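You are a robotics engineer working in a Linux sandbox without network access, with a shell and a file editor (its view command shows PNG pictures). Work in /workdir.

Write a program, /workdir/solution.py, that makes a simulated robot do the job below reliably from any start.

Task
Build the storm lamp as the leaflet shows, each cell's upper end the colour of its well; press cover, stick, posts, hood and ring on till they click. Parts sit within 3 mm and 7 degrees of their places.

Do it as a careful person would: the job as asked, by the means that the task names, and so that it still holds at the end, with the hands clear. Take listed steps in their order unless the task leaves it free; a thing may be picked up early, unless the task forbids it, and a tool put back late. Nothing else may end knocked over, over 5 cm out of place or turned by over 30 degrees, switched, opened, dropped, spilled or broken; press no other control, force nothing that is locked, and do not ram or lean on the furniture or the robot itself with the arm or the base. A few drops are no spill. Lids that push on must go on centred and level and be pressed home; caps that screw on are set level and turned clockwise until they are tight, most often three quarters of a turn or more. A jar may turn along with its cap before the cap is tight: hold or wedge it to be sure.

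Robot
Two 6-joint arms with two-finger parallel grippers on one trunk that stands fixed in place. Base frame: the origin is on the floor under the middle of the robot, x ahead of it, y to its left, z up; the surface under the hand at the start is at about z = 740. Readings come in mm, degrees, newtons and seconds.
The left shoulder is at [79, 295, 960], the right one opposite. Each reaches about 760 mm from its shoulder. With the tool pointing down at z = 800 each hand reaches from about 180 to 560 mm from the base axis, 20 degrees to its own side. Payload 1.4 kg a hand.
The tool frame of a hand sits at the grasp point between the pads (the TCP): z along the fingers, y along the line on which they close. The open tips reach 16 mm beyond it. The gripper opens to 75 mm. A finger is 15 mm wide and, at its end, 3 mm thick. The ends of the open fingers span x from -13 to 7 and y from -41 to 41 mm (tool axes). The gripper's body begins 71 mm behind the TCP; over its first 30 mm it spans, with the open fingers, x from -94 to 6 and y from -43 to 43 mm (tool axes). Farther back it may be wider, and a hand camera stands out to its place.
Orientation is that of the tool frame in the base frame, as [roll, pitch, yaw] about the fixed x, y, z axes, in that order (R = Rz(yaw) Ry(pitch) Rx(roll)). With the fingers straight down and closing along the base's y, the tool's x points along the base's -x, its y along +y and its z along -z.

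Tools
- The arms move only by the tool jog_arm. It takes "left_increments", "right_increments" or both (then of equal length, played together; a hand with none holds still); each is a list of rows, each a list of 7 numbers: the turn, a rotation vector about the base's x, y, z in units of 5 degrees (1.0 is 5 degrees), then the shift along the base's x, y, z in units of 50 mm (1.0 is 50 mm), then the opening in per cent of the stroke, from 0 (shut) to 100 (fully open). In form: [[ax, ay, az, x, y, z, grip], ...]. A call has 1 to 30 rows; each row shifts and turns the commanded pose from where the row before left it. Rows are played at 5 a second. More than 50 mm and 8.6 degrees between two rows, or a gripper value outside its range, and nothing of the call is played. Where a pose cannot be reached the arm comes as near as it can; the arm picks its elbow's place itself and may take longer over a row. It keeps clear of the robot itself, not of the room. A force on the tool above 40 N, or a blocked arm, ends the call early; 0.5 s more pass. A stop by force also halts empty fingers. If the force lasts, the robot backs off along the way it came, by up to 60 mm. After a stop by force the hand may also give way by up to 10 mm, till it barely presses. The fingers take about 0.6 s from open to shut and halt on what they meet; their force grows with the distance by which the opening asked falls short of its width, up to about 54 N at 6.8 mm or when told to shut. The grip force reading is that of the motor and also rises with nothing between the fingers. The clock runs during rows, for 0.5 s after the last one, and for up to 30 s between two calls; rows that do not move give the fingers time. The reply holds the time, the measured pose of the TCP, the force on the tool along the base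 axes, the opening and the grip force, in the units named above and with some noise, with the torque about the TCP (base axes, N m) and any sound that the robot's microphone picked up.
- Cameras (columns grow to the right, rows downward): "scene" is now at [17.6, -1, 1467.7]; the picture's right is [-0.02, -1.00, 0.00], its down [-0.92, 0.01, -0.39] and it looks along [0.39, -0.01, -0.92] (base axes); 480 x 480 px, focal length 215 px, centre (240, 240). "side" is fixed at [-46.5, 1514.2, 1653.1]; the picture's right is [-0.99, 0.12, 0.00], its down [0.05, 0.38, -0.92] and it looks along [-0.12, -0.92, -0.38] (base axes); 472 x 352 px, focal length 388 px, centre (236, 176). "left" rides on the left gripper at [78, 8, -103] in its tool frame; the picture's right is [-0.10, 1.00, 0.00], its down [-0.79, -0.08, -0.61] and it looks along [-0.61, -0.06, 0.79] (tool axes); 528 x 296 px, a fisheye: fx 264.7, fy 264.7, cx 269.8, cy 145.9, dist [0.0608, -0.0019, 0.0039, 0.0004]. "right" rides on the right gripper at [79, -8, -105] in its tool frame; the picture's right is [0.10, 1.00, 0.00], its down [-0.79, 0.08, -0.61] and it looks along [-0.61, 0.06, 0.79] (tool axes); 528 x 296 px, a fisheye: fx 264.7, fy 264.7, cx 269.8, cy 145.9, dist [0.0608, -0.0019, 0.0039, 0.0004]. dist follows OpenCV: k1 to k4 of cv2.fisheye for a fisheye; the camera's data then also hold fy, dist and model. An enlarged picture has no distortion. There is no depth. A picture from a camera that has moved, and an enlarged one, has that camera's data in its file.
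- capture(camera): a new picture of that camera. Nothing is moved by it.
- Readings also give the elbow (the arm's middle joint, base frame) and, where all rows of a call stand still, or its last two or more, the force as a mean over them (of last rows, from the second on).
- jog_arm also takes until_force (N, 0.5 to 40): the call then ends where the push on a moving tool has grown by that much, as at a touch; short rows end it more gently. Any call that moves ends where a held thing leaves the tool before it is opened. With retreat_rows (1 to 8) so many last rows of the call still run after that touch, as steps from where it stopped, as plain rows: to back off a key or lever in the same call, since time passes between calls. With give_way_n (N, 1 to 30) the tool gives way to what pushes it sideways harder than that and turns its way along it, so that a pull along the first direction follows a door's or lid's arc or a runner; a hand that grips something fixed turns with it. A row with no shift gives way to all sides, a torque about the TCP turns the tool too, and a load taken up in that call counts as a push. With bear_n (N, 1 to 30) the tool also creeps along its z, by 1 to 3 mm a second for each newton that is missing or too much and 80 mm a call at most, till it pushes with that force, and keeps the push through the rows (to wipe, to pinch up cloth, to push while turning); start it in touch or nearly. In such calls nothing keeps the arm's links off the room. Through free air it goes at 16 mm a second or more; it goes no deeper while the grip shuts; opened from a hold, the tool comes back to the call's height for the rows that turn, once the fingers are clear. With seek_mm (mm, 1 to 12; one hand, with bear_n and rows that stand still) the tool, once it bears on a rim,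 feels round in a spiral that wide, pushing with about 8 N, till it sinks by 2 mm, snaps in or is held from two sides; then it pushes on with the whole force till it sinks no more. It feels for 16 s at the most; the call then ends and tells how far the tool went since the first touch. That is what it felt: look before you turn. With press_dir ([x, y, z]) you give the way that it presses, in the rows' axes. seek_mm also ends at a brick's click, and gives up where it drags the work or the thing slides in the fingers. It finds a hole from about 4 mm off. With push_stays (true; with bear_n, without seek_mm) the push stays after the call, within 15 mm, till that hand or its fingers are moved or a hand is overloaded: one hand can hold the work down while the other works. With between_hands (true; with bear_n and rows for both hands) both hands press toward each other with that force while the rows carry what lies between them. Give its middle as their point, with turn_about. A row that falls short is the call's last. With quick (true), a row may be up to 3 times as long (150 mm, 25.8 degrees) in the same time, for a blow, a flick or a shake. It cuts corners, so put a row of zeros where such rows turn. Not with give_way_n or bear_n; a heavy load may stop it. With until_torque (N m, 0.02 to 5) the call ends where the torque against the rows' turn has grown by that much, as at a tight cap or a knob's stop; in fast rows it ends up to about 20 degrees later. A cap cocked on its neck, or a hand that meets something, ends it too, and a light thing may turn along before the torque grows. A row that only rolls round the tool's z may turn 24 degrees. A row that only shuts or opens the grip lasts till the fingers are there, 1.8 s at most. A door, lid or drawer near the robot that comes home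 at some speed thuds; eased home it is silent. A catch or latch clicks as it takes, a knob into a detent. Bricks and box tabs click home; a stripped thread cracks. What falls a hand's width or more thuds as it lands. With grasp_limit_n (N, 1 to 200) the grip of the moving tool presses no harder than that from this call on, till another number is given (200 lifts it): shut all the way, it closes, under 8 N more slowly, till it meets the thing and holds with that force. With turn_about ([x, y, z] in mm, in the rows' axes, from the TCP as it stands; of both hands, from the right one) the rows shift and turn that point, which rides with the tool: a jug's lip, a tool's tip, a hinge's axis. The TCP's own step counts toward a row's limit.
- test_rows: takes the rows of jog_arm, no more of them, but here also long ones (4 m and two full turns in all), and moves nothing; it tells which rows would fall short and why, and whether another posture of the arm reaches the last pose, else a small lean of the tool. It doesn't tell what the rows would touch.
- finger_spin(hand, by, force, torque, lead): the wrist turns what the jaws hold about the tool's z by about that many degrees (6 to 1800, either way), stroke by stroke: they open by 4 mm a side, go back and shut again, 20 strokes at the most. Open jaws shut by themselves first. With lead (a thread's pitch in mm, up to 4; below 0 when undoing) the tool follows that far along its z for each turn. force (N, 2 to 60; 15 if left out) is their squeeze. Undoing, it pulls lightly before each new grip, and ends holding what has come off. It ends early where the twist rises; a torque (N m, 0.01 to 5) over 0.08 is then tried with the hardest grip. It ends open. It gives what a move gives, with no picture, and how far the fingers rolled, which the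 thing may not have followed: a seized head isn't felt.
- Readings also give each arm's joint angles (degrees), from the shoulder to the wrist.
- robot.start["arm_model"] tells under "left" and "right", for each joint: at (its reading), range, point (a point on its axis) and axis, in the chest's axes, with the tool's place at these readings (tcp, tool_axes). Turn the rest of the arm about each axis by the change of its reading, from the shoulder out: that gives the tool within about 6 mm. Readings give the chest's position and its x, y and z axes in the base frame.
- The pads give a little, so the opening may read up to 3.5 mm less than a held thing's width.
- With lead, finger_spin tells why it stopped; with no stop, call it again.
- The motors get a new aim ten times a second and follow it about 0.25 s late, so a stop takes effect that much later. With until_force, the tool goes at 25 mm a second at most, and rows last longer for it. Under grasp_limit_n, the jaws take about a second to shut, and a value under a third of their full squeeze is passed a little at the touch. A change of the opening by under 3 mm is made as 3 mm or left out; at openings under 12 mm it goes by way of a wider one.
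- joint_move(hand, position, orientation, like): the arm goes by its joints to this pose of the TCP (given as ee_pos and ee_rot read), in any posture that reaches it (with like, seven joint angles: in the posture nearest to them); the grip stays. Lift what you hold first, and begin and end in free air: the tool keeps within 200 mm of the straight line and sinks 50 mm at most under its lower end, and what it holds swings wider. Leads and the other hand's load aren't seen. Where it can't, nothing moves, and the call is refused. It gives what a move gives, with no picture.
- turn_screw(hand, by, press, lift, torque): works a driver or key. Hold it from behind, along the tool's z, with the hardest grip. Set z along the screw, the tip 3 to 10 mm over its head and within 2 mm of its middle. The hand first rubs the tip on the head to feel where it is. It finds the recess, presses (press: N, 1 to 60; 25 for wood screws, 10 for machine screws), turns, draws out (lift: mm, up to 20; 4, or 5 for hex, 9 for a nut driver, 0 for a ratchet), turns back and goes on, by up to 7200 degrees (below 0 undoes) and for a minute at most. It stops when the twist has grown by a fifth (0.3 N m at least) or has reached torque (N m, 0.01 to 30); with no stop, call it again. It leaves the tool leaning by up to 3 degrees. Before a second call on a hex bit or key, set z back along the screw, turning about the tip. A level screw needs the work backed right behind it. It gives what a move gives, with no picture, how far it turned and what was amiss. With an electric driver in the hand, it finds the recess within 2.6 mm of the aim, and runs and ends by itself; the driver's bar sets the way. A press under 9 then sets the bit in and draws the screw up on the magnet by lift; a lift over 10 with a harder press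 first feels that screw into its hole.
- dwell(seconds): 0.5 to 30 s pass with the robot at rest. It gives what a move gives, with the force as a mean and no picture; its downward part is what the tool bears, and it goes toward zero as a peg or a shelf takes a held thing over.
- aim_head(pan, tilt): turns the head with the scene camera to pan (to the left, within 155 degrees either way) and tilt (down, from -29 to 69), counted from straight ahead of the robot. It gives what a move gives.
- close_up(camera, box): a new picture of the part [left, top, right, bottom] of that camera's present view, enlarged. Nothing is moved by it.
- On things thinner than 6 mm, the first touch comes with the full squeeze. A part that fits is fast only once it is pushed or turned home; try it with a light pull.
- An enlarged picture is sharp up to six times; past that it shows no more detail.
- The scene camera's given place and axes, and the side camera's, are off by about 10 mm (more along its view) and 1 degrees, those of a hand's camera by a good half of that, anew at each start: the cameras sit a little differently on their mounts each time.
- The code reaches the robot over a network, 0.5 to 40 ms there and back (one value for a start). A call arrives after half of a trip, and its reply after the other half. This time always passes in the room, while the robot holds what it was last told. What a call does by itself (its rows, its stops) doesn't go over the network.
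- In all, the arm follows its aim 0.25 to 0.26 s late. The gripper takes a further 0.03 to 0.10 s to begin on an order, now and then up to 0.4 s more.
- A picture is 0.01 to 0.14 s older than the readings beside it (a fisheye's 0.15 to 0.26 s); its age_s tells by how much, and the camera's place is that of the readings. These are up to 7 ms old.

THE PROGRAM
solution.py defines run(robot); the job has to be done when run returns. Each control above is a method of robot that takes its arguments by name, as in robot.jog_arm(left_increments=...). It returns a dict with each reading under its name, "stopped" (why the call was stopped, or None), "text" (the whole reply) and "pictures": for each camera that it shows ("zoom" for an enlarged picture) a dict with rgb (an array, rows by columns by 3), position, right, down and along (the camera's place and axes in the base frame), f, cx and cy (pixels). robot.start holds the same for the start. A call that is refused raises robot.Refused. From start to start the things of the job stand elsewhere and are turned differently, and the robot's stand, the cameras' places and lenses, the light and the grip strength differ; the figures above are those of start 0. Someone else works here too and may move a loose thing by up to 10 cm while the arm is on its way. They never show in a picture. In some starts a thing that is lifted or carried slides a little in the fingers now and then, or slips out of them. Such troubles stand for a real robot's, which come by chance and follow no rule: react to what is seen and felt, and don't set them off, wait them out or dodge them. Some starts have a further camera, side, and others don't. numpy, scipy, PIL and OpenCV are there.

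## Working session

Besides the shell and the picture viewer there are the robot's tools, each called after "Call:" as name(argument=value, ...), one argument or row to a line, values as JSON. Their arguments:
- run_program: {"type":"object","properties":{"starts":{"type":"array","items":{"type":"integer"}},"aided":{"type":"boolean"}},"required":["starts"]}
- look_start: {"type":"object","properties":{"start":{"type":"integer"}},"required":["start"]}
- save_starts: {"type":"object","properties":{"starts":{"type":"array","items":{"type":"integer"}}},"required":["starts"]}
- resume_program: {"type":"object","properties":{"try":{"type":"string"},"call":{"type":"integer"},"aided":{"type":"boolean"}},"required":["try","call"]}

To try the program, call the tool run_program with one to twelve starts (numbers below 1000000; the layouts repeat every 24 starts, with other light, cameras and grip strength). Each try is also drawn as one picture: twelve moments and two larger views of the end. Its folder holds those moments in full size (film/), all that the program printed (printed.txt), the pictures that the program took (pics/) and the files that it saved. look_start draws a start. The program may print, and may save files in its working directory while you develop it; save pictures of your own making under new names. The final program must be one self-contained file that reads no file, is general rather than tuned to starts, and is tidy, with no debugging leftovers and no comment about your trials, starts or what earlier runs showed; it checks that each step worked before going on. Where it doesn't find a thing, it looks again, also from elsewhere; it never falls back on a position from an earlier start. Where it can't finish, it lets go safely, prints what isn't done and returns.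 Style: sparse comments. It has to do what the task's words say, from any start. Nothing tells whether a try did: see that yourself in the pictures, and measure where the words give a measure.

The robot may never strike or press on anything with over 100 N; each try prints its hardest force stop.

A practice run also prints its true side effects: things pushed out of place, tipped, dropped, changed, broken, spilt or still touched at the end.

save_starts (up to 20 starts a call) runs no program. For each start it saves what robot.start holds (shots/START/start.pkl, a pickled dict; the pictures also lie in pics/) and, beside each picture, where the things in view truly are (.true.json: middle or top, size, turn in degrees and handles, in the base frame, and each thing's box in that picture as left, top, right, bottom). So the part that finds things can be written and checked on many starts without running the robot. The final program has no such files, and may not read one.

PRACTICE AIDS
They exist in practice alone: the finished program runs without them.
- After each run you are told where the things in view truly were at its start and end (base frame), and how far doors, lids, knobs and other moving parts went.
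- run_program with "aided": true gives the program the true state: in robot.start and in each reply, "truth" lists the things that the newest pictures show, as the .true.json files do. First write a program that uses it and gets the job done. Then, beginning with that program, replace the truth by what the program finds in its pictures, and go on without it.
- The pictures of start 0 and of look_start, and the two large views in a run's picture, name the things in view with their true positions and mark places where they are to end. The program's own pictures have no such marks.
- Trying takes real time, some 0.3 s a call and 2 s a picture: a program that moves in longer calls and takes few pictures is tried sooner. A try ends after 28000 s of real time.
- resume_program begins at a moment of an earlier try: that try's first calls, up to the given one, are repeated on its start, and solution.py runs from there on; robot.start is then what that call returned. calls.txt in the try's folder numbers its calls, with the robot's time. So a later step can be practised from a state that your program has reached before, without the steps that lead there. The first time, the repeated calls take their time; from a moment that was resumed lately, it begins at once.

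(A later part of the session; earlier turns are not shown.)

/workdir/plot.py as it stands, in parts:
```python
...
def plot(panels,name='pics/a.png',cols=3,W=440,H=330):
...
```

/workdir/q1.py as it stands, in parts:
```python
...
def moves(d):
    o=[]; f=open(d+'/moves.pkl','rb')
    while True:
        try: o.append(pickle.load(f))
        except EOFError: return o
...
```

```bash
cd /workdir; cat src/j_job.py
```

```text
# ---------------------------------------------------------------- handling

PAD = np.array([0.5, 0, 10])
TIPS = np.array([[7, 0, TIP], [-4.7, 0, TIP]])
LEANS = (10, 0, 20, -10, 30, -20, 40, -30, 50)
YAWS = np.arange(0, 360, 15)
GAP, SIDE_GAP = 22, 14


def lifted(T, height):
    return at(z=height) @ T


def top_of(kind):
    return max(piece[-1] for piece in BULK[kind])


def grasp(kind, yaw, lean):
    """The tool's pose in the frame of a part that it holds."""
    R = hand_axes(yaw, lean)
    return pose(R, (GRIPS[kind][1] + ((PAD - TIPS) @ R[2]).max()) * UP - R @ PAD)


def grasps(kind, yaws=YAWS):
    """Ways to hold an upright part, in groups: how unusual the lean is, and the poses."""
    if kind == "ring":
        return [(((lean - 8) / 20) ** 2 + (tilt / 20) ** 2,
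                 [lifted(pose(turn([0, tilt, 0])), HOOP) @ lifted(grasp(kind, yaw, lean), -HOOP) for yaw in (90, 270)])
                for lean in LEANS for tilt in (0, -15, 15, -30, 30)]
    return [(((lean - 8) / 20) ** 2, [grasp(kind, yaw, lean) for yaw in yaws]) for lean in LEANS]


def side_grasps(kind, T):
    """Ways to take a part that lies at T by its lower half: how unusual each is, and the pose."""
    _, height, width, along = SIDES[kind]
    floor, heading = apply(T, SHAPES[kind].middle)[2] - height, np.degrees(np.arctan2(T[1, 2], T[0, 2]))
    corners = np.vstack([TIPS + [0, s * (width / 2 + SIDE_GAP / 2 + 3), 0] for s in (-1, 1)])
    for yaw, lean, roll in itertools.product((0, 180), LEANS, (0, -8, 8, -16, 16, -24, 24)):
        R = turn([0, 0, heading]) @ turn([roll, 0, 0]) @ hand_axes(yaw, lean)
        tool = pose(R, apply(T, along * UP) - R @ (PAD - 4 * UP))
        lift = max(0, floor + 1.5 - apply(tool, corners)[:, 2].min())
        short = max(0, lift / -R[2, 2] - 4)
        if short < 2.6:
            blind = kind == "ring" and yaw == 0
            yield ((lean - 8) / 25) ** 2 + (roll / 12) ** 2 + short ** 2 + 4 * blind, inv(T) @ tool @ at(z=lift / R[2, 2])


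def rise_of(kind, T):
    """How far over its grasp the open hand is clear of a part."""
    return SIDES[kind][2] / 2 + 32 if lies(T) else top_of(kind) - GRIPS[kind][1] + 25


def opening_for(kind, T):
    return min(STROKE, SIDES[kind][2] + SIDE_GAP if lies(T) else GRIPS[kind][0] + GAP)


def hand_at(G, opening):
    balls = hand_balls(opening)
    return apply(G, balls[:, :3]), balls[:, 3]


def in_fingers(part):
    return inv(part.T) @ pose(p=PAD)


class Hands(Finder):
    """Taking loose parts and setting them down."""

    def costs(self, arm, poses, way, opening, obstacles, pressed=False):
        """How awkward each pose is, with the straight way out from it; infinite where it cannot be had."""
        poses = np.array(poses)
        line = np.stack([poses] * 3, 1)
        line[..., :3, 3] += np.linspace(0, 1, 3)[:, None] * way[..., None, :]
        q = arm.posture(line)
        slack = arm.chain.slack(q).min(1)
        cost, ok = np.full(len(poses), np.inf), slack > 4
        if ok.any():
            q, poses = q[ok], poses[ok]
            room = self.clearance(arm, q, obstacles, hand_balls(opening)).min(1)
            cost[ok] = (np.maximum(0, 16 - slack[ok]) / 6) ** 2 + (np.maximum(0, 7 - room) / 3) ** 2 + (q[:, 0, 5] / 80) ** 2
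            cost[ok] += np.where(room < -0.5, np.inf, 0)
            cost[ok] += 8 * hidden_by_robot((poses @ arm.mount)[:, :3, 3], poses[:, :3, 3] - 20 * UP)
            if pressed:
                cost[ok] += [min(6, (norm(np.degrees(arm.chain.rates(one[0])[2, 3:])) / 50) ** 2) for one in q]
        return cost + self.random.exponential(0.01 + 0.7 * self.attempt, len(cost))

    def takes(self, part, T):
        """The ways to take a part that rests at T, best first: cost, arm, grasp."""
        kind, ways = part.kind, []
        options = side_grasps(kind, T) if lies(T) else [(unusual, G) for unusual, group in grasps(kind) for G in group]
        unusual, group = zip(*options)
        obstacles = self.obstacles(part)
        if lies(T):
            obstacles[0] = prism(at(), 500, 0, 1500, 1500, 0, 500, TABLE - 5)
        for arm in self.arms:
            costs = unusual + self.costs(arm, T @ np.array(group), rise_of(kind, T) * UP, opening_for(kind, T), obstacles)
            ways += [(cost, arm, G) for cost, G in zip(costs, group) if cost < np.inf]
        return sorted(ways, key=lambda way: way[0])

    def plan(self, part, T, targets, high, pressed):
        """The best way to take a part from T towards one of the targets: cost, arm, grasp, which target."""
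        kind, best, takes = part.kind, (np.inf, None, None, None), self.takes(part, T)
        if lies(T):
            passed = {arm: self.deliveries(self.other(arm), part, targets, high, pressed) for arm in self.arms}
        obstacles, tried = self.obstacles(part), set()
        for first, arm, G in takes:
            if first > best[0]:
                break
            if lies(T):
                second, _, which = self.beside(kind, G, passed[arm], 1)[0]
            elif kind in KEYED or (arm, round(G[2, 2], 3), round(G[2, 0], 3)) not in tried:
                tried.add((arm, round(G[2, 2], 3), round(G[2, 0], 3)))
                costs = self.costs(arm, np.array(targets) @ G, high * UP, GRIPS[kind][0] + 6, obstacles, pressed)
                second, which = costs.min(), costs.argmin()
            else:
                continue
            best = min(best, (first + second, arm, G, which), key=lambda way: way[0])
        return best

    def deliveries(self, arm, part, targets, high, pressed):
        """The grasps in which an arm can bring a part that it is handed to a target: cost, grasp, which target."""
        ways = []
        for unusual, group in grasps(part.kind, (90, 270)):
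            for G in group:
                cost = self.costs(arm, np.array(targets) @ G, high * UP, GRIPS[part.kind][0] + 6, self.obstacles(part), pressed)
                ways.append((unusual + cost.min(), G, cost.argmin()))
        return sorted([way for way in ways if way[0] < np.inf], key=lambda way: way[0])

    def beside(self, kind, held, deliveries, count):
        """The best few of the deliveries that leave room for a hand that holds the part from the side."""
        giver, width, best = hand_at(held, SIDES[kind][2] + 8), GRIPS[kind][0], [(np.inf, None, None)] * count
        for cost, G, which in deliveries:
            if cost < best[-1][0]:
                room = min(apart(hand_at(G, opening), giver, 0) for opening in (width, width + GAP))
                cost += (max(0, 12 - room) / 3) ** 2 if room > 3 else np.inf
                best = sorted(best + [(cost, G, which)], key=lambda way: way[0])[:count]
        return best

    def meetings(self, giver, G):
        """Poses of a held part at which the other hand can take it in the grasp G, best first: cost, pose."""
        part, taker, side = giver.load, self.other(giver), np.sign(giver.parent.T[1, 3])
        q = self.random.uniform([-80, -50, -30, -115, -60, -100], [10, 40, 55, -20, 60, 100], (40000, 6)) * [side, 1, 1, 1, 1, 1]
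        T = giver.parent.T @ giver.chain.pose(q) @ part.T
        T = T[((T[:, :3, 3] > [230, -150, 850]) & (T[:, :3, 3] < [480, 150, 1100])).all(1)]
        T = T[taker.chain.slack(taker.posture(T @ G)) > 15][:400]
        tools, obstacles = (T @ inv(part.T), T @ G), self.obstacles()
        cost = (self.costs(giver, tools[0], -60 * tools[0][:, :3, 2], giver.span + 10, obstacles)
                + self.costs(taker, tools[1], 70 * T[:, :3, 2], STROKE, obstacles))
        q = giver.posture(tools[0]), taker.posture(tools[1])
        for arm, postures in zip((giver, taker), q):
            cost += (np.maximum(0, 35 - self.clearance(arm, postures, obstacles)) / 10) ** 2
            cost += ((postures[:, 3:5] - [-60, 0]) ** 2).sum(1) / 3000
        return [(cost[i], T[i]) for i in np.argsort(cost)[:40] if cost[i] < np.inf
                and apart(arm_balls(giver, q[0][i]), arm_balls(taker, q[1][i]), 30) > 0]

    def sites(self, arm, part, T, G):
        """Free places among the parts for one that rests as at T, easiest first in the grasp G: cost, pose."""
        radius, obstacles = part.shape.size if lies(T) else part.shape.radius, self.obstacles(part)[1:]
        rest = at(*-apply(T, part.shape.middle)[:2]) @ T
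        rest[2, 3] = (LYING[part.kind][2, 3] if lies(T) else 0) + TABLE
        points = self.random.uniform(self.area.min(0), self.area.max(0), (3000, 2))
        sides = ConvexHull(self.area).equations
        room = distances(np.c_[points, np.full(len(points), TABLE + 15)], obstacles)
        room = np.minimum(room, 30 - (points @ sides[:, :2].T + sides[:, 2]).max(1)) - radius
        points = points[room > min(35, np.sort(room)[-60])][:200]
        poses = np.array([at(*point, 0, self.random.uniform(0, 360)) @ rest for point in points])
        costs = self.costs(arm, poses @ G, 40 * UP, opening_for(part.kind, T), obstacles)
        return [(costs[i], poses[i]) for i in np.argsort(costs)[:15] if costs[i] < np.inf]

    def pick(self, arm, part, G):
        kind, part.sideways = part.kind, lies(part.place())
        width, rise = SIDES[kind][2] if part.sideways else GRIPS[kind][0], rise_of(kind, part.place())
        arm.opening = opening_for(kind, part.place())
        self.travel(arm, arm.posture(lifted(part.place() @ G, rise)), arm.posture(part.place() @ G))
        self.check_neighbours(arm, part)
        for height in (rise, rise - 20, 0):
            if height < rise:
                arm.move(lifted(part.place() @ G, height), learn=height > 0)
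            part.loosen([1, 1, 0, 0, 0, 1], part.level())
            if not self.sees(arm, part, 18):
                raise Astray(part)
            arm.trim(lifted(part.place() @ G, height), PAD, [1.5, 1.5, 4 if height else 1.2, 1.5, 1.5, 3], 3)
        part.origin = part.place()
        if not self.close_on(arm, part, width):
            raise Astray(part)
        arm.move(lifted(arm.place(), 36), 4)
        self.check_hold(arm)

    def close_on(self, arm, part, width):
        """Shut the fingers; where they hold the part, it has been drawn to their middle."""
        arm.grip(0, GRIPS[part.kind][2])
        self.say("width", arm.width)
        if not width - 5 < arm.width < width + 3:
            return False
        T = part.place(arm)
        pad = apply(inv(T), PAD)[2] * UP
        R = T[:3, :3] if width == GRIPS["ring"][0] else swing(T[:3, 2], T[:3, 2] * [1, 0, 1]) @ T[:3, :3]
        T = pose(R, apply(T, pad) * [1, 0, 1] - R @ pad)
        part.put(arm, T, [1, 0.5, 1, 1, 2, 2], inv(T) @ pose(p=PAD))
        arm.load, arm.span = part, width
        return True

    def hand_over(self, giver, *job):
        """Pass a part that is held from the side to the other hand, which takes it by its top; which target that suits."""
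        part, taker, width = giver.load, self.other(giver), GRIPS[giver.load.kind][0]
        rise, deliveries = rise_of(part.kind, at()), self.deliveries(taker, part, *job)
        ways = [(first + second, T, G, which) for first, G, which in self.beside(part.kind, inv(part.T), deliveries, 10)
                if G is not None for second, T in self.meetings(giver, G)[:2]]
        for cost, T, G, which in sorted(ways, key=lambda way: way[0])[:5]:
            self.say("plan", "pass", cost, taker.side, np.degrees(np.arccos(-G[2, 2])), T[:3, 3])
            self.travel(giver, giver.posture(T @ inv(part.T)))
            self.check_hold(giver)
            taker.opening = opening_for(part.kind, at())
            path = self.plan_travel(taker, taker.posture(part.place() @ lifted(G, rise)))
            if path is not None:
                break
        else:
            raise Trouble("the hands cannot meet")
        taker.drive(path)
        try:
            for height in (rise, rise - 25, 0):
                if height < rise:
                    taker.move(part.place() @ lifted(G, height), 4)
                for eye in (giver, taker):
                    self.look(eye, apply(part.place(), part.shape.middle), part.shape.size + 25, part, self.other(eye), least=0.2)
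                taker.trim(part.place() @ lifted(G, height), PAD, [1.5, 1.5, 1.5, 2, 2, 2], 3)
            if not self.close_on(taker, part, width):
                raise Trouble("the %s was not handed over" % part.kind)
        except Trouble:
            taker.grip(width + GAP)
            taker.move(part.place() @ lifted(G, rise), 4)
            raise
        giver.load, part.sideways = None, False
        giver.grip(giver.span + 8)
        giver.move(giver.place() @ at(z=-55), 4)
        return which

    def sees(self, arm, part, margin):
        score, = self.look(arm, apply(part.place(), part.shape.middle), part.shape.size + margin, part)
        return score is not None and score > 0.15

    def check_neighbours(self, arm, part):
        """Someone may have moved a thing into the hand's way."""
        pic = self.picture(arm)
        for one in self.parts:
            if one is not part and one.parent is None and one.kind not in ("board", "post", "stick"):
                edges = Edges(pic, one.shape, one.place(arm.camera), self.scenery(arm.camera, one))
                if norm(one.T[:3, 3] - part.place()[:3, 3]) < 230 and edges.share > 0.6:
                    if (self.sense(pic, one, 0.3) or 0) < 0.18 and not self.sees(arm, one, 30):
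                        raise Astray(one)

    def check_hold(self, arm, helpers=()):
        """See how the part sits in the fingers, where it may have slid."""
        part = arm.load
        for spread in (1, 4):
            part.loosen(spread * np.array([1, 0.2, 1.5, 0.5, 3, 2]), in_fingers(part))
            for eye in (arm, *helpers):
                score, = self.look(eye, apply(part.place(), part.shape.middle), part.shape.size + 10 * spread, part, least=0.22)
                if score is not None and score > 0.22:
                    return
        raise Trouble("the %s sits badly in the fingers" % part.kind)

    def release(self, arm, parent):
        part, arm.load = arm.load, None
        part.attach(parent)
        part.loosen([0.7, 0.7, 1, 1, 1, 1])
        arm.grip(arm.span + 10)
        self.back_off(arm, rise_of(part.kind, part.place()) - 5)

    def back_off(self, arm, height):
        for share in (1, 0.6, 0.3):
            try:
                return arm.move(lifted(arm.place(), share * height), 4)
            except Trouble:
                pass

    def set_down(self, arm, T):
        part = arm.load

        def aim(height):
            return lifted(T, height) @ inv(part.T)

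        self.travel(arm, arm.posture(aim(36)), arm.posture(aim(0)))
        self.check_hold(arm)
        arm.move(aim(18), 4)
        arm.trim(aim(18), part.T[:3, 3], [0.8, 0.8, 3, 1, 1, 3], 3)
        arm.move(aim(-2), 3, learn=False)
        self.release(arm, None)
        self.stand(part, T, 3)
        if not self.sees(arm, part, 25):
            raise Astray(part)

    def relay(self, part, judge):
        """Set a part down elsewhere if it is much easier to go on from there."""
        direct, takes = judge(part.place()), self.takes(part, part.place())
        if direct < 11 or not takes:
            return
        _, arm, G = takes[0]
        ways = [(first / 2 + judge(T), T) for first, T in self.sites(arm, part, part.place(), G)]
        cost, T = min(ways, key=lambda way: way[0], default=(np.inf, None))
        self.say("relay", part.kind, direct, cost, T is not None and T[:3, 3])
        if cost < direct - 6:
            self.pick(arm, part, G)
            self.set_down(arm, T)

    def put_back(self, arm):
        """Set the held part down on a free place."""
        part = arm.load
        for _, T in self.sites(arm, part, part.origin if part.sideways else at(), inv(part.T))[:3]:
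            if self.plan_travel(arm, arm.posture(lifted(T, 36) @ inv(part.T))) is not None:
                return self.set_down(arm, T)
```

```bash
cd /workdir; cat src/k_lamp.py; cat devlib.py
```

```text
# ---------------------------------------------------------------- the lamp

class Builder(Hands):
    """Putting the parts in and pressing them home."""

    def __init__(self, robot):
        super().__init__(robot)
        self.todo, self.astray, self.helpers = [], [], []

    def host(self, part):
        return self.get(SEATS[part.kind][0])[0]

    def lamp(self):
        """The lamp's root, then what is built onto it and is not shut in."""
        built = [self.root]
        for part in built:
            built += [one for one in self.parts if one.parent is part and one.kind != "base"]
        return built

    def seat(self, part):
        return self.host(part).place() @ part.seat

    def off(self, part):
        return gap(self.seat(part), part.place())

    def watch(self, arm, part):
        """See a part and the lamp together, from the working hand and from the other one."""
        host, lamp, seen = self.host(part), [one for one in self.lamp() if one is not part], np.zeros(2)
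        self.root.loosen([0.3, 0.3, 0.05, 0.05, 0.05, 0.3])
        if part is arm.load:
            part.loosen([0.3, 0.15, 0.3, 0.2, 0.5, 0.3], in_fingers(part))
        for eye in [arm] + self.helpers:
            ends = np.array([apply(part.place(), part.shape.middle), apply(host.place(), top_of(host.kind) * 0.7 * UP)])
            scores = [score or 0 for score in self.look(eye, ends.mean(0), 55 + norm(ends[0] - ends[1]) / 2, *lamp, part)]
            seen = np.maximum(seen, [max(scores[:-1]), scores[-1]])
        self.say("  off", self.off(part), arm.force)
        return seen > 0.18

    def aim(self, arm, height, x=0, y=0):
        """The tool's pose that holds its part this high over the seat."""
        return self.seat(arm.load) @ at(x, y, height) @ inv(arm.load.T)

    def line_up(self, arm, height, rough=1, aside=(0, 0)):
        part = arm.load
        slack = rough * np.array([0.6, 0.6, 1.6, 0.9, 0.9, 0.8 if part.kind in ("cover", "hood") else 2])
        for _ in range(4):
            lamp_seen, part_seen = self.watch(arm, part)
            if not lamp_seen:
                raise Astray(self.root)
            if not part_seen:
                self.check_hold(arm, self.helpers)
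            if arm.trim(self.aim(arm, height, *aside), part.T[:3, 3], slack) == 0 or rough > 1:
                break

    def touched(self, arm, part):
        """Look again after a contact that may have shifted the lamp or the part; its height over the seat."""
        self.root.loosen([0.7, 0.7, 0, 0, 0, 0.7])
        part.loosen([0.5, 0.1, 1, 0.3, 1, 0.3], in_fingers(part) if part is arm.load else at())
        self.watch(arm, part)
        return self.off(part)[2]

    def sink(self, arm, height, slack, aside=(0, 0)):
        """Lower the part to a height, and work it to and fro where it sticks."""
        part = arm.load
        arm.move(self.aim(arm, height - 1, *aside), 2, learn=False)
        if self.touched(arm, part) < height + slack:
            return True
        self.say("stuck at", height)
        turns = np.radians(np.arange(0, 721, 60))
        path = [self.aim(arm, height - 1, r * np.cos(a), r * np.sin(a)) for a, r in zip(turns, 1.5 * np.sin(turns / 4))]
        arm.drive(arm.posture(np.array(path)), push=(-3 * UP, part.T[:3, 3]))
        arm.relax()
        return self.touched(arm, part) < height + slack

    def press(self, arm, part, G, point, most):
        """Press down, harder and harder, till it snaps or the tool at G on the part has sunk past the seat."""
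        snaps = arm.snaps
        for force in range(6, most + 1, 6):
            height = gap(self.seat(part), arm.place() @ inv(G))[2]
            if arm.snaps > snaps or height < -5:
                break
            here = arm.posture(self.seat(part) @ at(z=height - 1) @ G)
            text = arm.drive([here] * 3, push=(-force * UP, point))
            self.say("press", force, gap(self.seat(part), arm.place() @ inv(G)), arm.force, text)
        arm.relax()

    def call_helper(self, arm, part, later):
        """Have the other hand's camera look at the seat from the side."""
        host, mouth = self.host(part), SEATS[part.kind][2]
        marks = [apply(self.seat(part), [0, 0, mouth + z]) for z in (0, 20, 40)]
        marks += [apply(host.place(), [x, y, top_of(host.kind) * 0.7]) for x, y in WELLS * np.array(1.7)]
        if part.kind == "hood":
            marks += [apply(self.seat(part), [x, 0, -10]) for x in (-POST_X, POST_X)]
        across = self.seat(part)[:3, 3] - arm.camera.place()[:3, 3]
        self.helpers = [self.other(arm)] * self.view(self.other(arm), marks, 200, across, [arm.posture(later)])

    def put_in(self, arm):
        part, kind = arm.load, arm.load.kind
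        mouth, rest, high = SEATS[kind][2:]
        self.travel(arm, arm.posture(self.aim(arm, high)), arm.posture(self.aim(arm, 0)))
        self.call_helper(arm, part, self.aim(arm, 0))
        self.check_hold(arm, self.helpers)
        self.root.loosen([1, 1, 0, 0, 0, 1])
        self.line_up(arm, high, 2)
        if high - mouth > 60:
            arm.move(self.aim(arm, mouth + 32), 4)
            self.line_up(arm, mouth + 32, 1.5)
        snaps, aside = arm.snaps, np.zeros(2)
        for attempt in range(6):
            arm.move(self.aim(arm, mouth + 4, *aside), 4)
            self.line_up(arm, mouth + 4, aside=aside)
            if self.sink(arm, max(rest, mouth - 7), 1.8, aside) and (mouth - 7 < rest or self.sink(arm, rest, 6)):
                break
            aside = np.clip(0.7 * (aside - self.off(part)[:2]), -3, 3) + self.random.normal(0, 0.2 * attempt, 2)
        else:
            raise Trouble("the %s does not go in" % kind)
        if kind in CLICKS and (arm.snaps == snaps or self.off(part)[2] > 1.5):
            self.press(arm, part, inv(part.T), part.T[:3, 3], 36)
            self.touched(arm, part)
        part.clicked = arm.snaps > snaps
        self.release(arm, self.host(part))

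    def push_home(self, part):
        """Press on the top of a part with the fingertips."""
        kind, options = part.kind, []
        opening = 15 if kind in ("cover", "hood") else 3
        for arm, lean in itertools.product(self.arms, LEANS):
            axes = [hand_axes(yaw, lean) for yaw in ((0, 180) if kind == "ring" else YAWS)]
            tip = TIPS.mean(0) + [np.clip(lean / 2, -4, 4), 0, 0]
            group = [pose(R, (top_of(kind) + 1) * UP - R @ tip) for R in axes]
            cost = self.costs(arm, self.seat(part) @ np.array(group), 35 * UP, opening, self.obstacles(part), True)
            options.append((cost.min() + (lean / 15) ** 2, arm, group[cost.argmin()], tip))
        cost, arm, G, tip = min(options, key=lambda option: option[0])
        if cost == np.inf:
            raise Trouble("the top of the %s is out of reach" % kind)
        arm.opening = opening
        self.travel(arm, arm.posture(lifted(part.place() @ G, 25)), arm.posture(part.place() @ G))
        self.call_helper(arm, part, part.place() @ G)
        for height in (25, 5):
            arm.move(lifted(part.place() @ G, height), 4)
            if not self.watch(arm, part).all():
                raise Astray(part)
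            arm.trim(lifted(part.place() @ G, height), tip, [0.7, 0.7, 2, 2, 2, 3], 3)
        snaps = arm.snaps
        arm.move(lifted(part.place() @ G, -2), 2, learn=False)
        self.press(arm, part, G, tip, 42 if kind in CLICKS else 12)
        part.clicked = arm.snaps > snaps or part.pushed
        part.pushed = True
        self.back_off(arm, 25)
        return arm

    def is_home(self, arm, part):
        """Whether a part that has been let go sits in its seat; raises where it is not even near."""
        self.root.loosen([1, 1, 0, 0, 0, 1])
        part.loosen([0.3, 0.3, 3, 1, 1, 1])
        if not self.watch(arm, part).all():
            part.loosen([2, 2, 6, 4, 4, 4])
            points = [apply(self.seat(part), [0, 0, z]) for z in (SEATS[part.kind][2], top_of(part.kind))]
            if not any(min(self.sense(pic, one) or 0 for one in (self.host(part), part)) > 0.18
                       for pic in self.close_looks(points, 60)):
                raise Astray(part)
        off = self.off(part)
        self.say("left at", off, part.clicked)
        if norm(off[:2]) > 3 or norm(off[3:5]) > 6 or part.kind in KEYED and abs(off[5]) > 5:
            part.attach(None)
            return False
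        return off[2] < 2.2 and (part.clicked or part.kind not in CLICKS)

    def bring(self, part, seats):
        """Take a part up, unless it is in hand, and put it into one of its seats."""
        if part.kind not in KEYED:
            seats = [seat @ at(yaw=yaw) for seat in seats for yaw in YAWS]
        job = [self.host(part).place() @ seat for seat in seats], SEATS[part.kind][4], part.kind in CLICKS
        part.clicked = part.pushed = False
        if part.parent is None:
            if part.place()[2, 3] < TABLE + 4 or lies(part.place()):
                self.relay(part, lambda T: self.plan(part, T, *job)[0])
            cost, arm, G, which = self.plan(part, part.place(), *job)
            self.say("plan", part.kind, cost, arm and arm.side, arm and np.degrees(np.arccos(-(part.place() @ G)[2, 2])))
            if arm is None:
                raise Trouble("the %s cannot be brought to its place" % part.kind)
            part.seat = seats[which]
            self.pick(arm, part, G)
        if part.sideways:
            part.seat = seats[self.hand_over(part.parent, *job)]
        arm = part.parent
        self.put_in(arm)
        return arm

    def find_lamp(self):
        """Look for the lamp by its topmost broad part, and move all of it there."""
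        top = [part for part in self.lamp() if part.kind in ("base", "cover", "hood")][-1]
        if len(self.lamp()) == 1 and top.kind == "base":
            return self.find(top)
        T, lamp = top.place(), self.lamp() + self.get("base")
        for spot, pic in self.explore([T[:2, 3] + d for d in ((0, 0), (60, 60), (-60, -60), (60, -60), (-60, 60))]):
            others = self.scenery(pic.arm.camera, *lamp)
            for merit, _, S in self.sightings(pic, spot, top.kind, at(z=T[2, 3] - TABLE), others):
                if merit > 0.24:
                    spin = wrap(yaw_of(S) - yaw_of(T), 180)
                    self.stand(self.root, at(*S[:2, 3], 0, spin) @ at(*-T[:2, 3]) @ self.root.place(), 6)
                    if (self.sense(pic, top) or 0) > 0.24:
                        return
        raise Trouble("the lamp is lost")

    def find_board(self):
        """Look for the board, and move what stands in it along."""
        board, = self.get("board")
        inside = [(part, part.place(board)) for part in self.parts
                  if part is not board and part.parent is None and self.over_board(part.T[:3, 3])]
        self.find(board)
        for part, T in inside:
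            self.stand(part, board.place() @ T, 3)

    def recover(self, trouble):
        """Draw the hands back, now and then set a part down to take it anew, and find what has gone astray."""
        if isinstance(trouble, Astray):
            self.astray.append(trouble.part)
        for arm in self.arms:
            part = arm.load
            if part is None and arm.opening == 0:
                arm.grip(arm.width + 20)
            if arm.place()[2, 3] < TABLE + 260:
                self.back_off(arm, 45)
            if part and self.attempt % 2 == 0 and (part.sideways or part.kind not in TOPPLES):
                self.put_back(arm)
        while self.astray:
            part = self.astray[0]
            if part is self.root:
                self.find_lamp()
            else:
                if part.place()[2, 3] < TABLE + 18 and self.over_board(part.place()[:3, 3]):
                    self.find_board()
                self.find(part)
            self.astray = [one for one in self.astray if one is not part]

    def persist(self, work, failure):
        """Try a piece of work until it tells that it is done, setting things right in between."""
        trouble = None
        for self.attempt in range(8):
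            try:
                if trouble:
                    trouble, last = None, trouble
                    self.recover(last)
                if work():
                    return
            except (Trouble, self.robot.Refused, np.linalg.LinAlgError) as new:
                self.say("TROUBLE", str(new))
                trouble = new
        raise Trouble("%s: %s" % (failure, trouble) if trouble else failure)

    def fit(self, part, seats):
        """Bring a part to one of its seats, or press it further, and tell whether it is home."""
        arm = self.push_home(part) if part.parent is self.host(part) else self.bring(part, seats)
        return self.is_home(arm, part)

    def make_way(self, part, height):
        """Move a late part, whose seat is this high over the base, out from behind the lamp that is to be."""
        seats = [self.root.place() @ at(z=height, yaw=yaw) for yaw in (0, 180)]

        def judge(T):
            self.furniture += [prism(self.root.place(), 0, 0, 0, 0, 54, 0, height - 14)]
            cost = self.plan(part, T, seats, SEATS[part.kind][4], True)[0]
            self.furniture.pop()
            return cost

        self.relay(part, judge)
        return True

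    def steps(self):
        """The leaflet's order: each part with the seats that it may take."""
        cells = {kind: self.get(kind) for kind in CELLS}
        wells = sorted(zip(WELLS, self.wells), key=lambda well: well[1] == "R")
        steps = [(cells[CELLS[colour == "K"]].pop(), [(x, y, 0)]) for (x, y), colour in wells]
        steps += [(self.get(kind)[0], [(0, 0, 0)]) for kind in ("cover", "stick", "reflector", "globe")]
        steps += [(post, [(x, 0, 0)]) for post, x in zip(self.get("post"), (POST_X, -POST_X))]
        steps += [(self.get(kind)[0], [(0, 0, 0), (0, 0, 180)]) for kind in ("hood", "ring")]
        return [(part, [at(x, y, SEATS[part.kind][1], yaw) for x, y, yaw in seats]) for part, seats in steps]

    def prepare(self):
        self.persist(self.survey, "the parts are not all found")
        self.chart()
        self.todo, height = self.steps(), SEATS["cover"][1]
        for part in self.get("hood") + self.get("ring"):
            height += SEATS[part.kind][1]
            self.persist(lambda: self.make_way(part, height), "the %s stands in the way" % part.kind)

    def build(self):
        while self.todo:
            part, seats = self.todo[0]
            self.mark("s%d" % (12 - len(self.todo)))
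            self.persist(lambda: self.fit(part, seats), "the %s is not home" % part.kind)
            if part.kind == "cover":
                part.attach(None)
                self.root.attach(part)
                self.root = part
            self.todo.pop(0)
        self.mark("s12")

    def withdraw(self):
        """Set down whatever is held, and take both hands away."""
        for arm in self.arms:
            for _ in range(3):
                with contextlib.suppress(Trouble, self.robot.Refused):
                    if arm.place()[2, 3] < TABLE + 260:
                        self.back_off(arm, 30)
                    if arm.load is not None:
                        self.put_back(arm)
                    self.park(arm)
                    break


def run(robot):
    job = Builder(robot)
    try:
        job.prepare()
        job.build()
        print("The lamp is built.")
    except Trouble as trouble:
        print("Not done: %s. Not fitted: %s." % (trouble, ", ".join(part.kind for part, _ in job.todo) or "all parts"))
    job.withdraw()
# development harness: logging, overlays, truth, checkpoints
from lib import *
class Link:
    def __init__(s,robot,n=0): s.r=robot; s.start=robot.start; s.n=n; s.truth={}; s.Refused=robot.Refused; s.keep(robot.start)
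    def keep(s,r):
        if r.get('truth'):
            for t in (r['truth']['things'] if isinstance(r['truth'],dict) else r['truth']):
                if t['name'] in NAMES and 8<t['tilt'] and t['centre'][2]<800 and not (t['name']=='carrying ring' and t['centre'][2]<750):
                    key=(t['name'],round(t['tilt']/10),round(t['centre'][0]/20),round(t['centre'][1]/20))
                    if key not in s.truth: s.truth[key]=1; print(s.n,'TRUTH',t['name'],t['centre'],t['tilt'],file=LOG)
    def __getattr__(s,k):
        if k.startswith('_') or k in('r','last'): raise AttributeError(k)
        def f(**kw):
            s.n+=1; r=getattr(s.r,k)(**kw); s.keep(r)
            if k=='test_rows' and 'every row' not in r['text']: print('   ',s.n,'TEST',r['text'][:600],file=LOG)
            if k=='jog_arm' and fmt(r['text']) not in('','heard: snap') and not (r['stopped'] or 'out of reach' in r['text']): print('   ',s.n,'TEXT',fmt(r['text'])[:300],file=LOG)
            if k=='jog_arm' and (r['stopped'] or 'out of reach' in r['text']): print(s.n,'STOP',fmt(r['text'])[:500],file=LOG)
            return r
        return f
    def __getstate__(s): return {'n':s.n}
LOG=open('log.txt','a',buffering=1)
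def fmt(w):
    if isinstance(w,str) and '\n' in w: return ' | '.join(l[:110] for l in w.split('\n') if not l.startswith(('left','right','chest','head','time','stops so')) or 'reach' in l)
    return '%.2f'%w if isinstance(w,float) else str(np.round(w,1)) if isinstance(w,np.ndarray) else str(w)
KEEP=True; FURNISH=True
class Dev:
    def say(s,*w): print(s.robot.n,*map(fmt,w),file=LOG)
    def note(s,pic,body,shape,T,sight):
        print('   ',s.robot.n,pic.arm.side[0],body.kind,'score %.2f n %d sur %.0f'%(sight.score,sight.count,sight.surprise),gap(T,sight.T).round(1),file=LOG)
        os.makedirs('ov',exist_ok=True)
        pic.im=draw(pic,[(shape,sight.T)],1,s.scenery(pic.arm.camera,body),getattr(pic,'im',None),9,(255,0,255) if sight.score>.2 else (0,0,255))
        Image.fromarray(pic.im).save('ov/%04d.jpg'%s.robot.n,quality=88)
        if KEEP:
            os.makedirs('fits',exist_ok=True); c=pic.arm.camera
            pic.fits={**getattr(pic,'fits',{}),(body.kind,body.cols.start):(T,sight.T,sight.score)}
            data=dict(png=cv2.imencode('.png',pic.rgb)[1],f=pic.f,dist=pic.dist,cx=pic.centre[0]+.5,cy=pic.centre[1]+.5,right=pic.read[:3,0],down=pic.read[:3,1],along=pic.read[:3,2],position=pic.read[:3,3])
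            pickle.dump(dict(data=data,side=pic.arm.side,fits=pic.fits,parts={(p.kind,p.cols.start):p.place(c) for p in s.parts},hands=[(round(a.width),a.place(c)) for a in s.arms],cam=c.place()),open('fits/%04d.pkl'%s.robot.n,'wb'))
    def mark(s,name):
        pickle.dump(s,open('ck_%s_%d.pkl'%(name,s.robot.n),'wb')); s.say('=====',name,'t=%.0f'%time.process_time())
    def versus(s,*parts):
        for p in parts:
            c=[T for n,T,_ in getattr(s.robot,'last',[]) if n==p.kind]
            if c:
                T=min(c,key=lambda T:norm(T[:3,3]-p.place()[:3,3])); s.say('TRUE',p.kind,T[:3,3],yaw_of(T),'est-true',p.place()[:3,3]-T[:3,3])
def resume(robot,file):
    J=pickle.load(open('/workdir/runs/'+file,'rb')); J.robot.__init__(robot,J.robot.n)
    for p in J.parts: p.shape=SHAPES[p.kind] if p.kind!='base' else p.shape
    return J

class J(Dev,Builder): pass
def go(robot,ck=None):
    if isinstance(ck,list):
        ck=min(ck,key=lambda c:sum(norm(a.read_pose[:3,3]-robot.start[a.side+'_ee_pos']) for a in pickle.load(open('/workdir/runs/'+c,'rb')).arms)); print(ck)
    j=resume(robot,ck) if ck else J(Link(robot))
    if ck and j.area is not None and FURNISH: j.furnish()
    if ck and not hasattr(j,'astray'): j.astray=[]; j.attempt=0
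    try:
        if not ck: j.prepare()
        j.build(); print('DONE',j.robot.n)
    except Trouble as e: print('FAILED',j.robot.n,e)
    j.withdraw()
    print('troubles:',[l.strip()[:70] for l in open('log.txt') if 'TROUBLE' in l][:6])

def record():
    drive=Arm.drive; F=open('moves.pkl','ab')
    def d(s,path,push=None,learn=True):
        q0,L=s.q.copy(),s.learnt.copy(); c,way=s.commands(path,push); t=drive(s,path,push,learn)
        pickle.dump(dict(n=s.robot.n,side=s.side,q0=q0,path=np.array(path),cmd=c,way=way,q=s.q.copy(),learnt=L,push=push,learn=learn,load=s.load and s.load.kind,force=s.force,command=s.command,read=s.read_pose),F); F.flush()
        return t
    Arm.drive=d
def inject(kinds,seed=0):
    drive=Arm.drive; rng=np.random.default_rng(seed); kinds=list(kinds)
    def d(s,path,push=None,learn=True):
        if s.load is not None and s.load.kind in kinds and not push and len(path)>7 and np.abs(path[-1]-s.q).max()>12:
            kinds.remove(s.load.kind); k=max(2,int(len(path)*rng.uniform(.15,.75))); drive(s,path[:k],None,False)
            print(s.robot.n,'INJECT drop',s.load.kind,s.load.place()[:3,3].round(),file=LOG); s.grip(s.span+12); s.grip(0)
        return drive(s,path,push,learn)
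    Arm.drive=d
```

```bash
cd /workdir; cat q1.py; cat q2.py; cat q3.py; ls runs | tail -20; ls runs/031_start21 | head -40; cat plot.py; cat lib.py
```

```text
from devlib import *
def moves(d):
    o=[]; f=open(d+'/moves.pkl','rb')
    while True:
        try: o.append(pickle.load(f))
        except EOFError: return o
if __name__=='__main__':
  import matplotlib
from ed import *
sub('i_find.py','''        for score, point, yaw in held + rough:
            if score < 0.04 or any(norm(point[:2] - T[:2, 3]) < 15 for _, _, T in found):
                continue
''','''        flipped = [(score, point, yaw + 180) for score, point, yaw in rough if lying]
        for score, point, yaw in held + rough + flipped:
            if score < 0.04 or any(norm(point[:2] - T[:2, 3]) < 15 and T[:3, 2] @ stood(point, yaw)[:3, 2] > 0.8 for _, _, T in found):
                continue
''')
sub('i_find.py','''(CELLS if part.kind in CELLS else [part.kind])''','''(CELLS if part.kind in CELLS and not lies(rest) else [part.kind])''')
cut('k_lamp.py','    def sink(','    def press(','''    def sink(self, arm, height, slack, aside=(0, 0)):
        """Lower the part to a height, and work it to and fro where it sticks."""
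        part = arm.load
        arm.move(self.aim(arm, height - 1, *aside), 2, learn=False)
        if self.touched(arm, part) < height + slack:
            return True
        self.say("stuck at", height)
        turns = np.radians(np.arange(0, 721, 60))
        path = [self.aim(arm, height - 1, r * np.cos(a), r * np.sin(a)) for a, r in zip(turns, 1.5 * np.sin(turns / 4))]
        arm.drive(arm.posture(np.array(path)), push=(-3 * UP, part.T[:3, 3]))
        arm.relax()
        return self.touched(arm, part) < height + slack

''')
cut('k_lamp.py','''        snaps = arm.snaps
        for aside in''','''        else:
            raise Trouble("the %s does not go in"''','''        snaps, aside = arm.snaps, np.zeros(2)
        for attempt in range(6):
            arm.move(self.aim(arm, mouth + 4, *aside), 4)
            self.line_up(arm, mouth + 4, aside=aside)
            if self.sink(arm, max(rest, mouth - 7), 1.8, aside) and (mouth - 7 < rest or self.sink(arm, rest, 6)):
                break
            aside = np.clip(0.7 * (aside - self.off(part)[:2]), -3, 3) + self.random.normal(0, 0.2 * attempt, 2)
''')
sub('k_lamp.py','''    def recover(self, trouble):''','''    def find_board(self):
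        """Look for the board, and move what stands in it along."""
        board, = self.get("board")
        inside = [(part, part.place(board)) for part in self.parts
                  if part is not board and part.parent is None and self.over_board(part.T[:3, 3])]
        self.find(board)
        for part, T in inside:
            self.stand(part, board.place() @ T, 3)

    def recover(self, trouble):''')
sub('k_lamp.py','''            if self.astray[0] is self.root:
                self.find_lamp()
            else:
                self.find(self.astray[0])
            self.astray = [part for part in self.astray if part is not self.astray[0]]
''','''            part = self.astray[0]
            if part is self.root:
                self.find_lamp()
            else:
                if part.T[2, 3] < TABLE + 18 and self.over_board(part.T[:3, 3]):
                    self.find_board()
                self.find(part)
            self.astray = [one for one in self.astray if one is not part]
''')
sub('./devlib.py','''            if k=='jog_arm' and (r['stopped'] or 'out of reach' in r['text']): print''','''            if k=='jog_arm' and fmt(r['text']) not in('','heard: snap') and not (r['stopped'] or 'out of reach' in r['text']): print('   ',s.n,'TEXT',fmt(r['text'])[:300],file=LOG)
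            if k=='jog_arm' and (r['stopped'] or 'out of reach' in r['text']): print''')
open('devlib.py','a').write('''
def record():
    drive=Arm.drive; F=open('moves.pkl','ab')
    def d(s,path,push=None,learn=True):
        q0,L=s.q.copy(),s.learnt.copy(); c,way=s.commands(path,push); t=drive(s,path,push,learn)
        pickle.dump(dict(n=s.robot.n,side=s.side,q0=q0,path=np.array(path),cmd=c,way=way,q=s.q.copy(),learnt=L,push=push,learn=learn,load=s.load and s.load.kind,force=s.force,command=s.command,read=s.read_pose),F); F.flush()
        return t
    Arm.drive=d
def inject(kinds,seed=0):
    drive=Arm.drive; rng=np.random.default_rng(seed); kinds=list(kinds)
    def d(s,path,push=None,learn=True):
        if s.load is not None and s.load.kind in kinds and not push and len(path)>7 and np.abs(path[-1]-s.q).max()>12:
            kinds.remove(s.load.kind); k=max(2,int(len(path)*rng.uniform(.15,.75))); drive(s,path[:k],None,False)
            print(s.robot.n,'INJECT drop',s.load.kind,s.load.place()[:3,3].round(),file=LOG); s.grip(s.span+12); s.grip(0)
        return drive(s,path,push,learn)
    Arm.drive=d
''')
from t4 import *
class N(M):
    def meetings(s,giver,G):
        print(giver.side,'held',inv(giver.load.T).round(2),'G',G.round(2),sep='\n'); return super().meetings(giver,G)
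j=N(Link(Mock(20))); j.st=20; j.out=[]
try: j.build()
except Exception as e: print(e,j.out)
025_start46
025_start47
026_start0
027_start1
027_start11
027_start5
028_start1
029_start13
029_start14
029_start17
029_start2
029_start20
029_start23
030_start2
031_start10
031_start15
031_start21
031_start3
031_start6
031_start9
calls.txt
ck_s0_163.pkl
film
film.png
fits
log.txt
moves.pkl
ov
pics
printed.txt
solution.py
import numpy as np,cv2
def plot(panels,name='pics/a.png',cols=3,W=440,H=330):
    ims=[]
    for title,series in panels:
        im=np.full((H,W,3),255,np.uint8)
        X=np.concatenate([np.ravel(s[0]) for s in series]);Y=np.concatenate([np.ravel(s[1]) for s in series])
        x0,x1,y0,y1=X.min(),X.max()+1e-9,Y.min(),Y.max()+1e-9
        f=lambda x,y:(int(40+(x-x0)/(x1-x0)*(W-50)),int(H-22-(y-y0)/(y1-y0)*(H-45)))
        for a,b,ax in((x0,x1,0),(y0,y1,1)):
            st=10**np.floor(np.log10((b-a)/2.5)); st*=[1,2,5][min(2,int((b-a)/st/9))]
            for t in np.arange(np.ceil(a/st),b/st+1e-6)*st:
                p,q=(f(t,y0),f(t,y1)) if ax==0 else (f(x0,t),f(x1,t))
                cv2.line(im,p,q,(120,)*3 if abs(t)<1e-9 else (225,)*3); cv2.putText(im,'%g'%round(t,4),(p[0]-10,H-6) if ax==0 else (2,p[1]+4),0,.35,(0,0,0))
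        for k,s in enumerate(series):
            c=[(200,0,0),(0,0,220),(0,150,0),(0,140,255),(160,0,160),(0,0,0)][k%6]
            P=[f(x,y) for x,y in zip(s[0],s[1])]
            for p in P: cv2.circle(im,p,2,c,-1)
            if len(s)>2: cv2.polylines(im,[np.array(P)],False,c)
        cv2.putText(im,title,(45,14),0,.45,(0,0,0)); ims.append(im)
    while len(ims)%cols: ims.append(ims[0]*0+255)
    cv2.imwrite('/workdir/'+name,np.vstack([np.hstack(ims[i:i+cols]) for i in range(0,len(ims),cols)]))
import glob,pickle,sys,time,os
_src=''.join(open(f).read() for f in sorted(glob.glob('/workdir/src/*.py')))
open('/tmp/_lamp_%d.py'%os.getuid(),'w').write(_src)
exec(compile(_src,'/tmp/_lamp_%d.py'%os.getuid(),'exec'))
from PIL import Image
np.set_printoptions(precision=2,suppress=True,linewidth=160)
def draw(pic,items,z=2,others=(),im=None,spacing=7,colour=None):
    if im is None: im=cv2.resize(pic.rgb,None,fx=z,fy=z,interpolation=cv2.INTER_CUBIC)
    for k,(M,T) in enumerate(items):
        e=Edges(pic,M,T,[o for o in list(items)+list(others) if o[1] is not T],spacing)
        for u in (e.u+.5)*z-.5: cv2.circle(im,tuple(np.round(u*16).astype(int)),int(10+5*z),colour or [(255,0,255),(0,255,255),(255,80,0),(0,0,255)][k%4],-1,cv2.LINE_AA,4)
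    return im
def save(ims,name='pics/a.png',cols=3):
    h=max(i.shape[0] for i in ims);w=max(i.shape[1] for i in ims)
    M=np.zeros((h*((len(ims)+cols-1)//cols),w*min(cols,len(ims)),3),np.uint8)
    for k,i in enumerate(ims): M[k//cols*h:k//cols*h+i.shape[0],k%cols*w:k%cols*w+i.shape[1]]=i
    Image.fromarray(M).save('/workdir/'+name)
def bundle(build,par,free,views,Ls=(3,2.5,2,1.5,1.2,1,1,1),pw=None):
    par=dict(par); Ts=[v[1] for v in views]; N=len(free)+6*len(views)
    for L in Ls:
        Js=[];Os=[];Ws=[]; M=build(par); Ms=[(build({**par,k:par[k]+1e-3}),build({**par,k:par[k]-1e-3})) for k in free]
        for i,v in enumerate(views):
            pic=v[0]; T=Ts[i]; e=Edges(pic,M,T,v[2] if len(v)>2 else (),4); eye=inv(T)[:3,3]
            J=np.zeros((len(e.u),N)); J[:,len(free)+6*i:][:,:6]=e.rates()
            from scipy.spatial import cKDTree
            for j,Mk in enumerate(Ms):
                for sg,M2 in zip((1,-1),Mk):
                    P2=M2.outline(eye,4*e.mm)[0]; d,ix=cKDTree(P2).query(e.P)
                    col=((pic.pixel(apply(T,P2[ix]))-e.u)*e.n).sum(1)*1e3*sg
                    J[d<.01,j]=col[d<.01]
            o,w=e.steps(int(3*L+2),4); Js.append(J);Os.append(o);Ws.append(w)
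        J=np.vstack(Js);o=np.vstack(Os);w=np.vstack(Ws);d=np.zeros(N)
        for _ in range(8):
            pull=w*np.exp(-.5*((o-(J@d)[:,None])/L)**2); aim=o[np.arange(len(o)),pull.argmax(1)]; W=pull.max(1)
            d=np.linalg.solve(J.T@(W[:,None]*J)+np.diag(np.r_[np.full(len(free),3.),np.tile(pw or [.3]*6,len(views))]),J.T@(W*aim))
        for j,k in enumerate(free): par[k]+=d[j]
        Ts=[nudge(T,d[len(free)+6*i:][:6]) for i,T in enumerate(Ts)]
    return par,Ts,W.mean()
NAMES={'lamp base':'base','cell cover':'cover','lamp hood':'hood','light stick':'stick','reflector':'reflector','clear globe':'globe','guard post':'post','carrying ring':'ring','lamp parts board':'board'}
def true_poses(truth):
    out=[]
    for t in (truth['things'] if isinstance(truth,dict) else truth):
        n=NAMES.get(t['name'])
        if t['name']=='lamp cell': n='red cell' if t['tilt']<90 else 'black cell'
        if not n: continue
        T=at(*t['centre'],t['yaw'])
        if n=='ring': T=T@pose(turn([t['tilt'],0,0]))
        T=T@at(y=1 if n=='base' else 0,z=-t['size'][2]/2)
        out.append((n,T,t))
    return out
def load_fit(f):
    d=pickle.load(open(f,'rb')); d['pic']=Picture({**d['data'],'rgb':cv2.imdecode(d['data']['png'],1)}); return d
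```

```bash
cd /workdir; cat > q4.py <<'E'
from q1 import *
from plot import plot
P=[]
for d in ['runs/031_start10','runs/031_start3','runs/031_start6']:
    M=moves(d)
    for side in('left','right'):
        m=[x for x in M if x['side']==side]
        P.append((d[9:]+side+' learnt0',[([x['n'] for x in m],[x['learnt'][0][j] for x in m],1) for j in range(6)]))
        P.append((d[9:]+side+' learnt1',[([x['n'] for x in m],[x['learnt'][1][j] for x in m],1) for j in range(6)]))
plot(P,cols=4,W=400,H=280)
E
python q4.py; head -c 1500 runs/031_start10/calls.txt; sed -n 200,204p runs/031_start10/calls.txt | cut -c1-700
```

```text
1 2.6 s dwell
2 2.6 s capture
3 2.7 s capture
4 4.3 s jog_arm
5 4.3 s close_up
6 6.0 s jog_arm
7 6.1 s close_up
8 6.3 s test_rows
9 10.0 s jog_arm
10 10.1 s test_rows
11 14.3 s jog_arm
12 14.3 s close_up
13 17.4 s test_rows
14 20.5 s jog_arm
15 20.5 s close_up
16 26.0 s test_rows
17 28.8 s jog_arm
18 28.8 s close_up
19 33.0 s test_rows
20 38.3 s jog_arm
21 38.4 s test_rows
22 42.4 s jog_arm
23 42.4 s close_up
24 47.8 s close_up
25 52.8 s test_rows
26 58.2 s jog_arm
27 58.2 s close_up
28 61.1 s test_rows
29 64.7 s jog_arm
30 64.7 s close_up
31 69.2 s test_rows
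32 72.8 s jog_arm
33 72.8 s close_up
34 78.4 s test_rows
35 81.2 s jog_arm
36 81.2 s close_up
37 85.8 s test_rows
38 88.8 s jog_arm
39 88.8 s close_up
40 92.9 s close_up
41 97.8 s test_rows
42 102.6 s jog_arm
43 102.6 s close_up
44 105.9 s test_rows
45 108.8 s jog_arm
46 108.8 s close_up
47 112.7 s test_rows
48 115.8 s jog_arm
49 115.8 s close_up
50 121.1 s close_up
51 125.6 s test_rows
52 128.2 s jog_arm
53 128.2 s close_up
54 132.6 s test_rows
55 138.7 s jog_arm
56 138.7 s close_up
57 142.1 s test_rows
58 145.2 s jog_arm
59 145.3 s close_up
60 149.8 s test_rows
61 153.3 s jog_arm
62 153.4 s close_up
63 154.2 s test_rows
64 157.0 s jog_arm
65 157.0 s close_up
66 157.8 s test_rows
67 160.7 s jog_arm
68 160.7 s close_up
69 161.5 s test_rows
70 166.2 s jog_arm
71 166.3 s close_up
72 167.0 s test_rows
73 170.4 s jog_arm
74 170.4 s close_up
75 171.1 s test_rows
76 174.0 s jog_arm
77 174.1 s close_up
78 174.7 s test_rows
79 1200 367.9 s close_up
201 369.8 s jog_arm
202 372.0 s jog_arm
203 374.7 s jog_arm
204 376.2 s jog_arm
```

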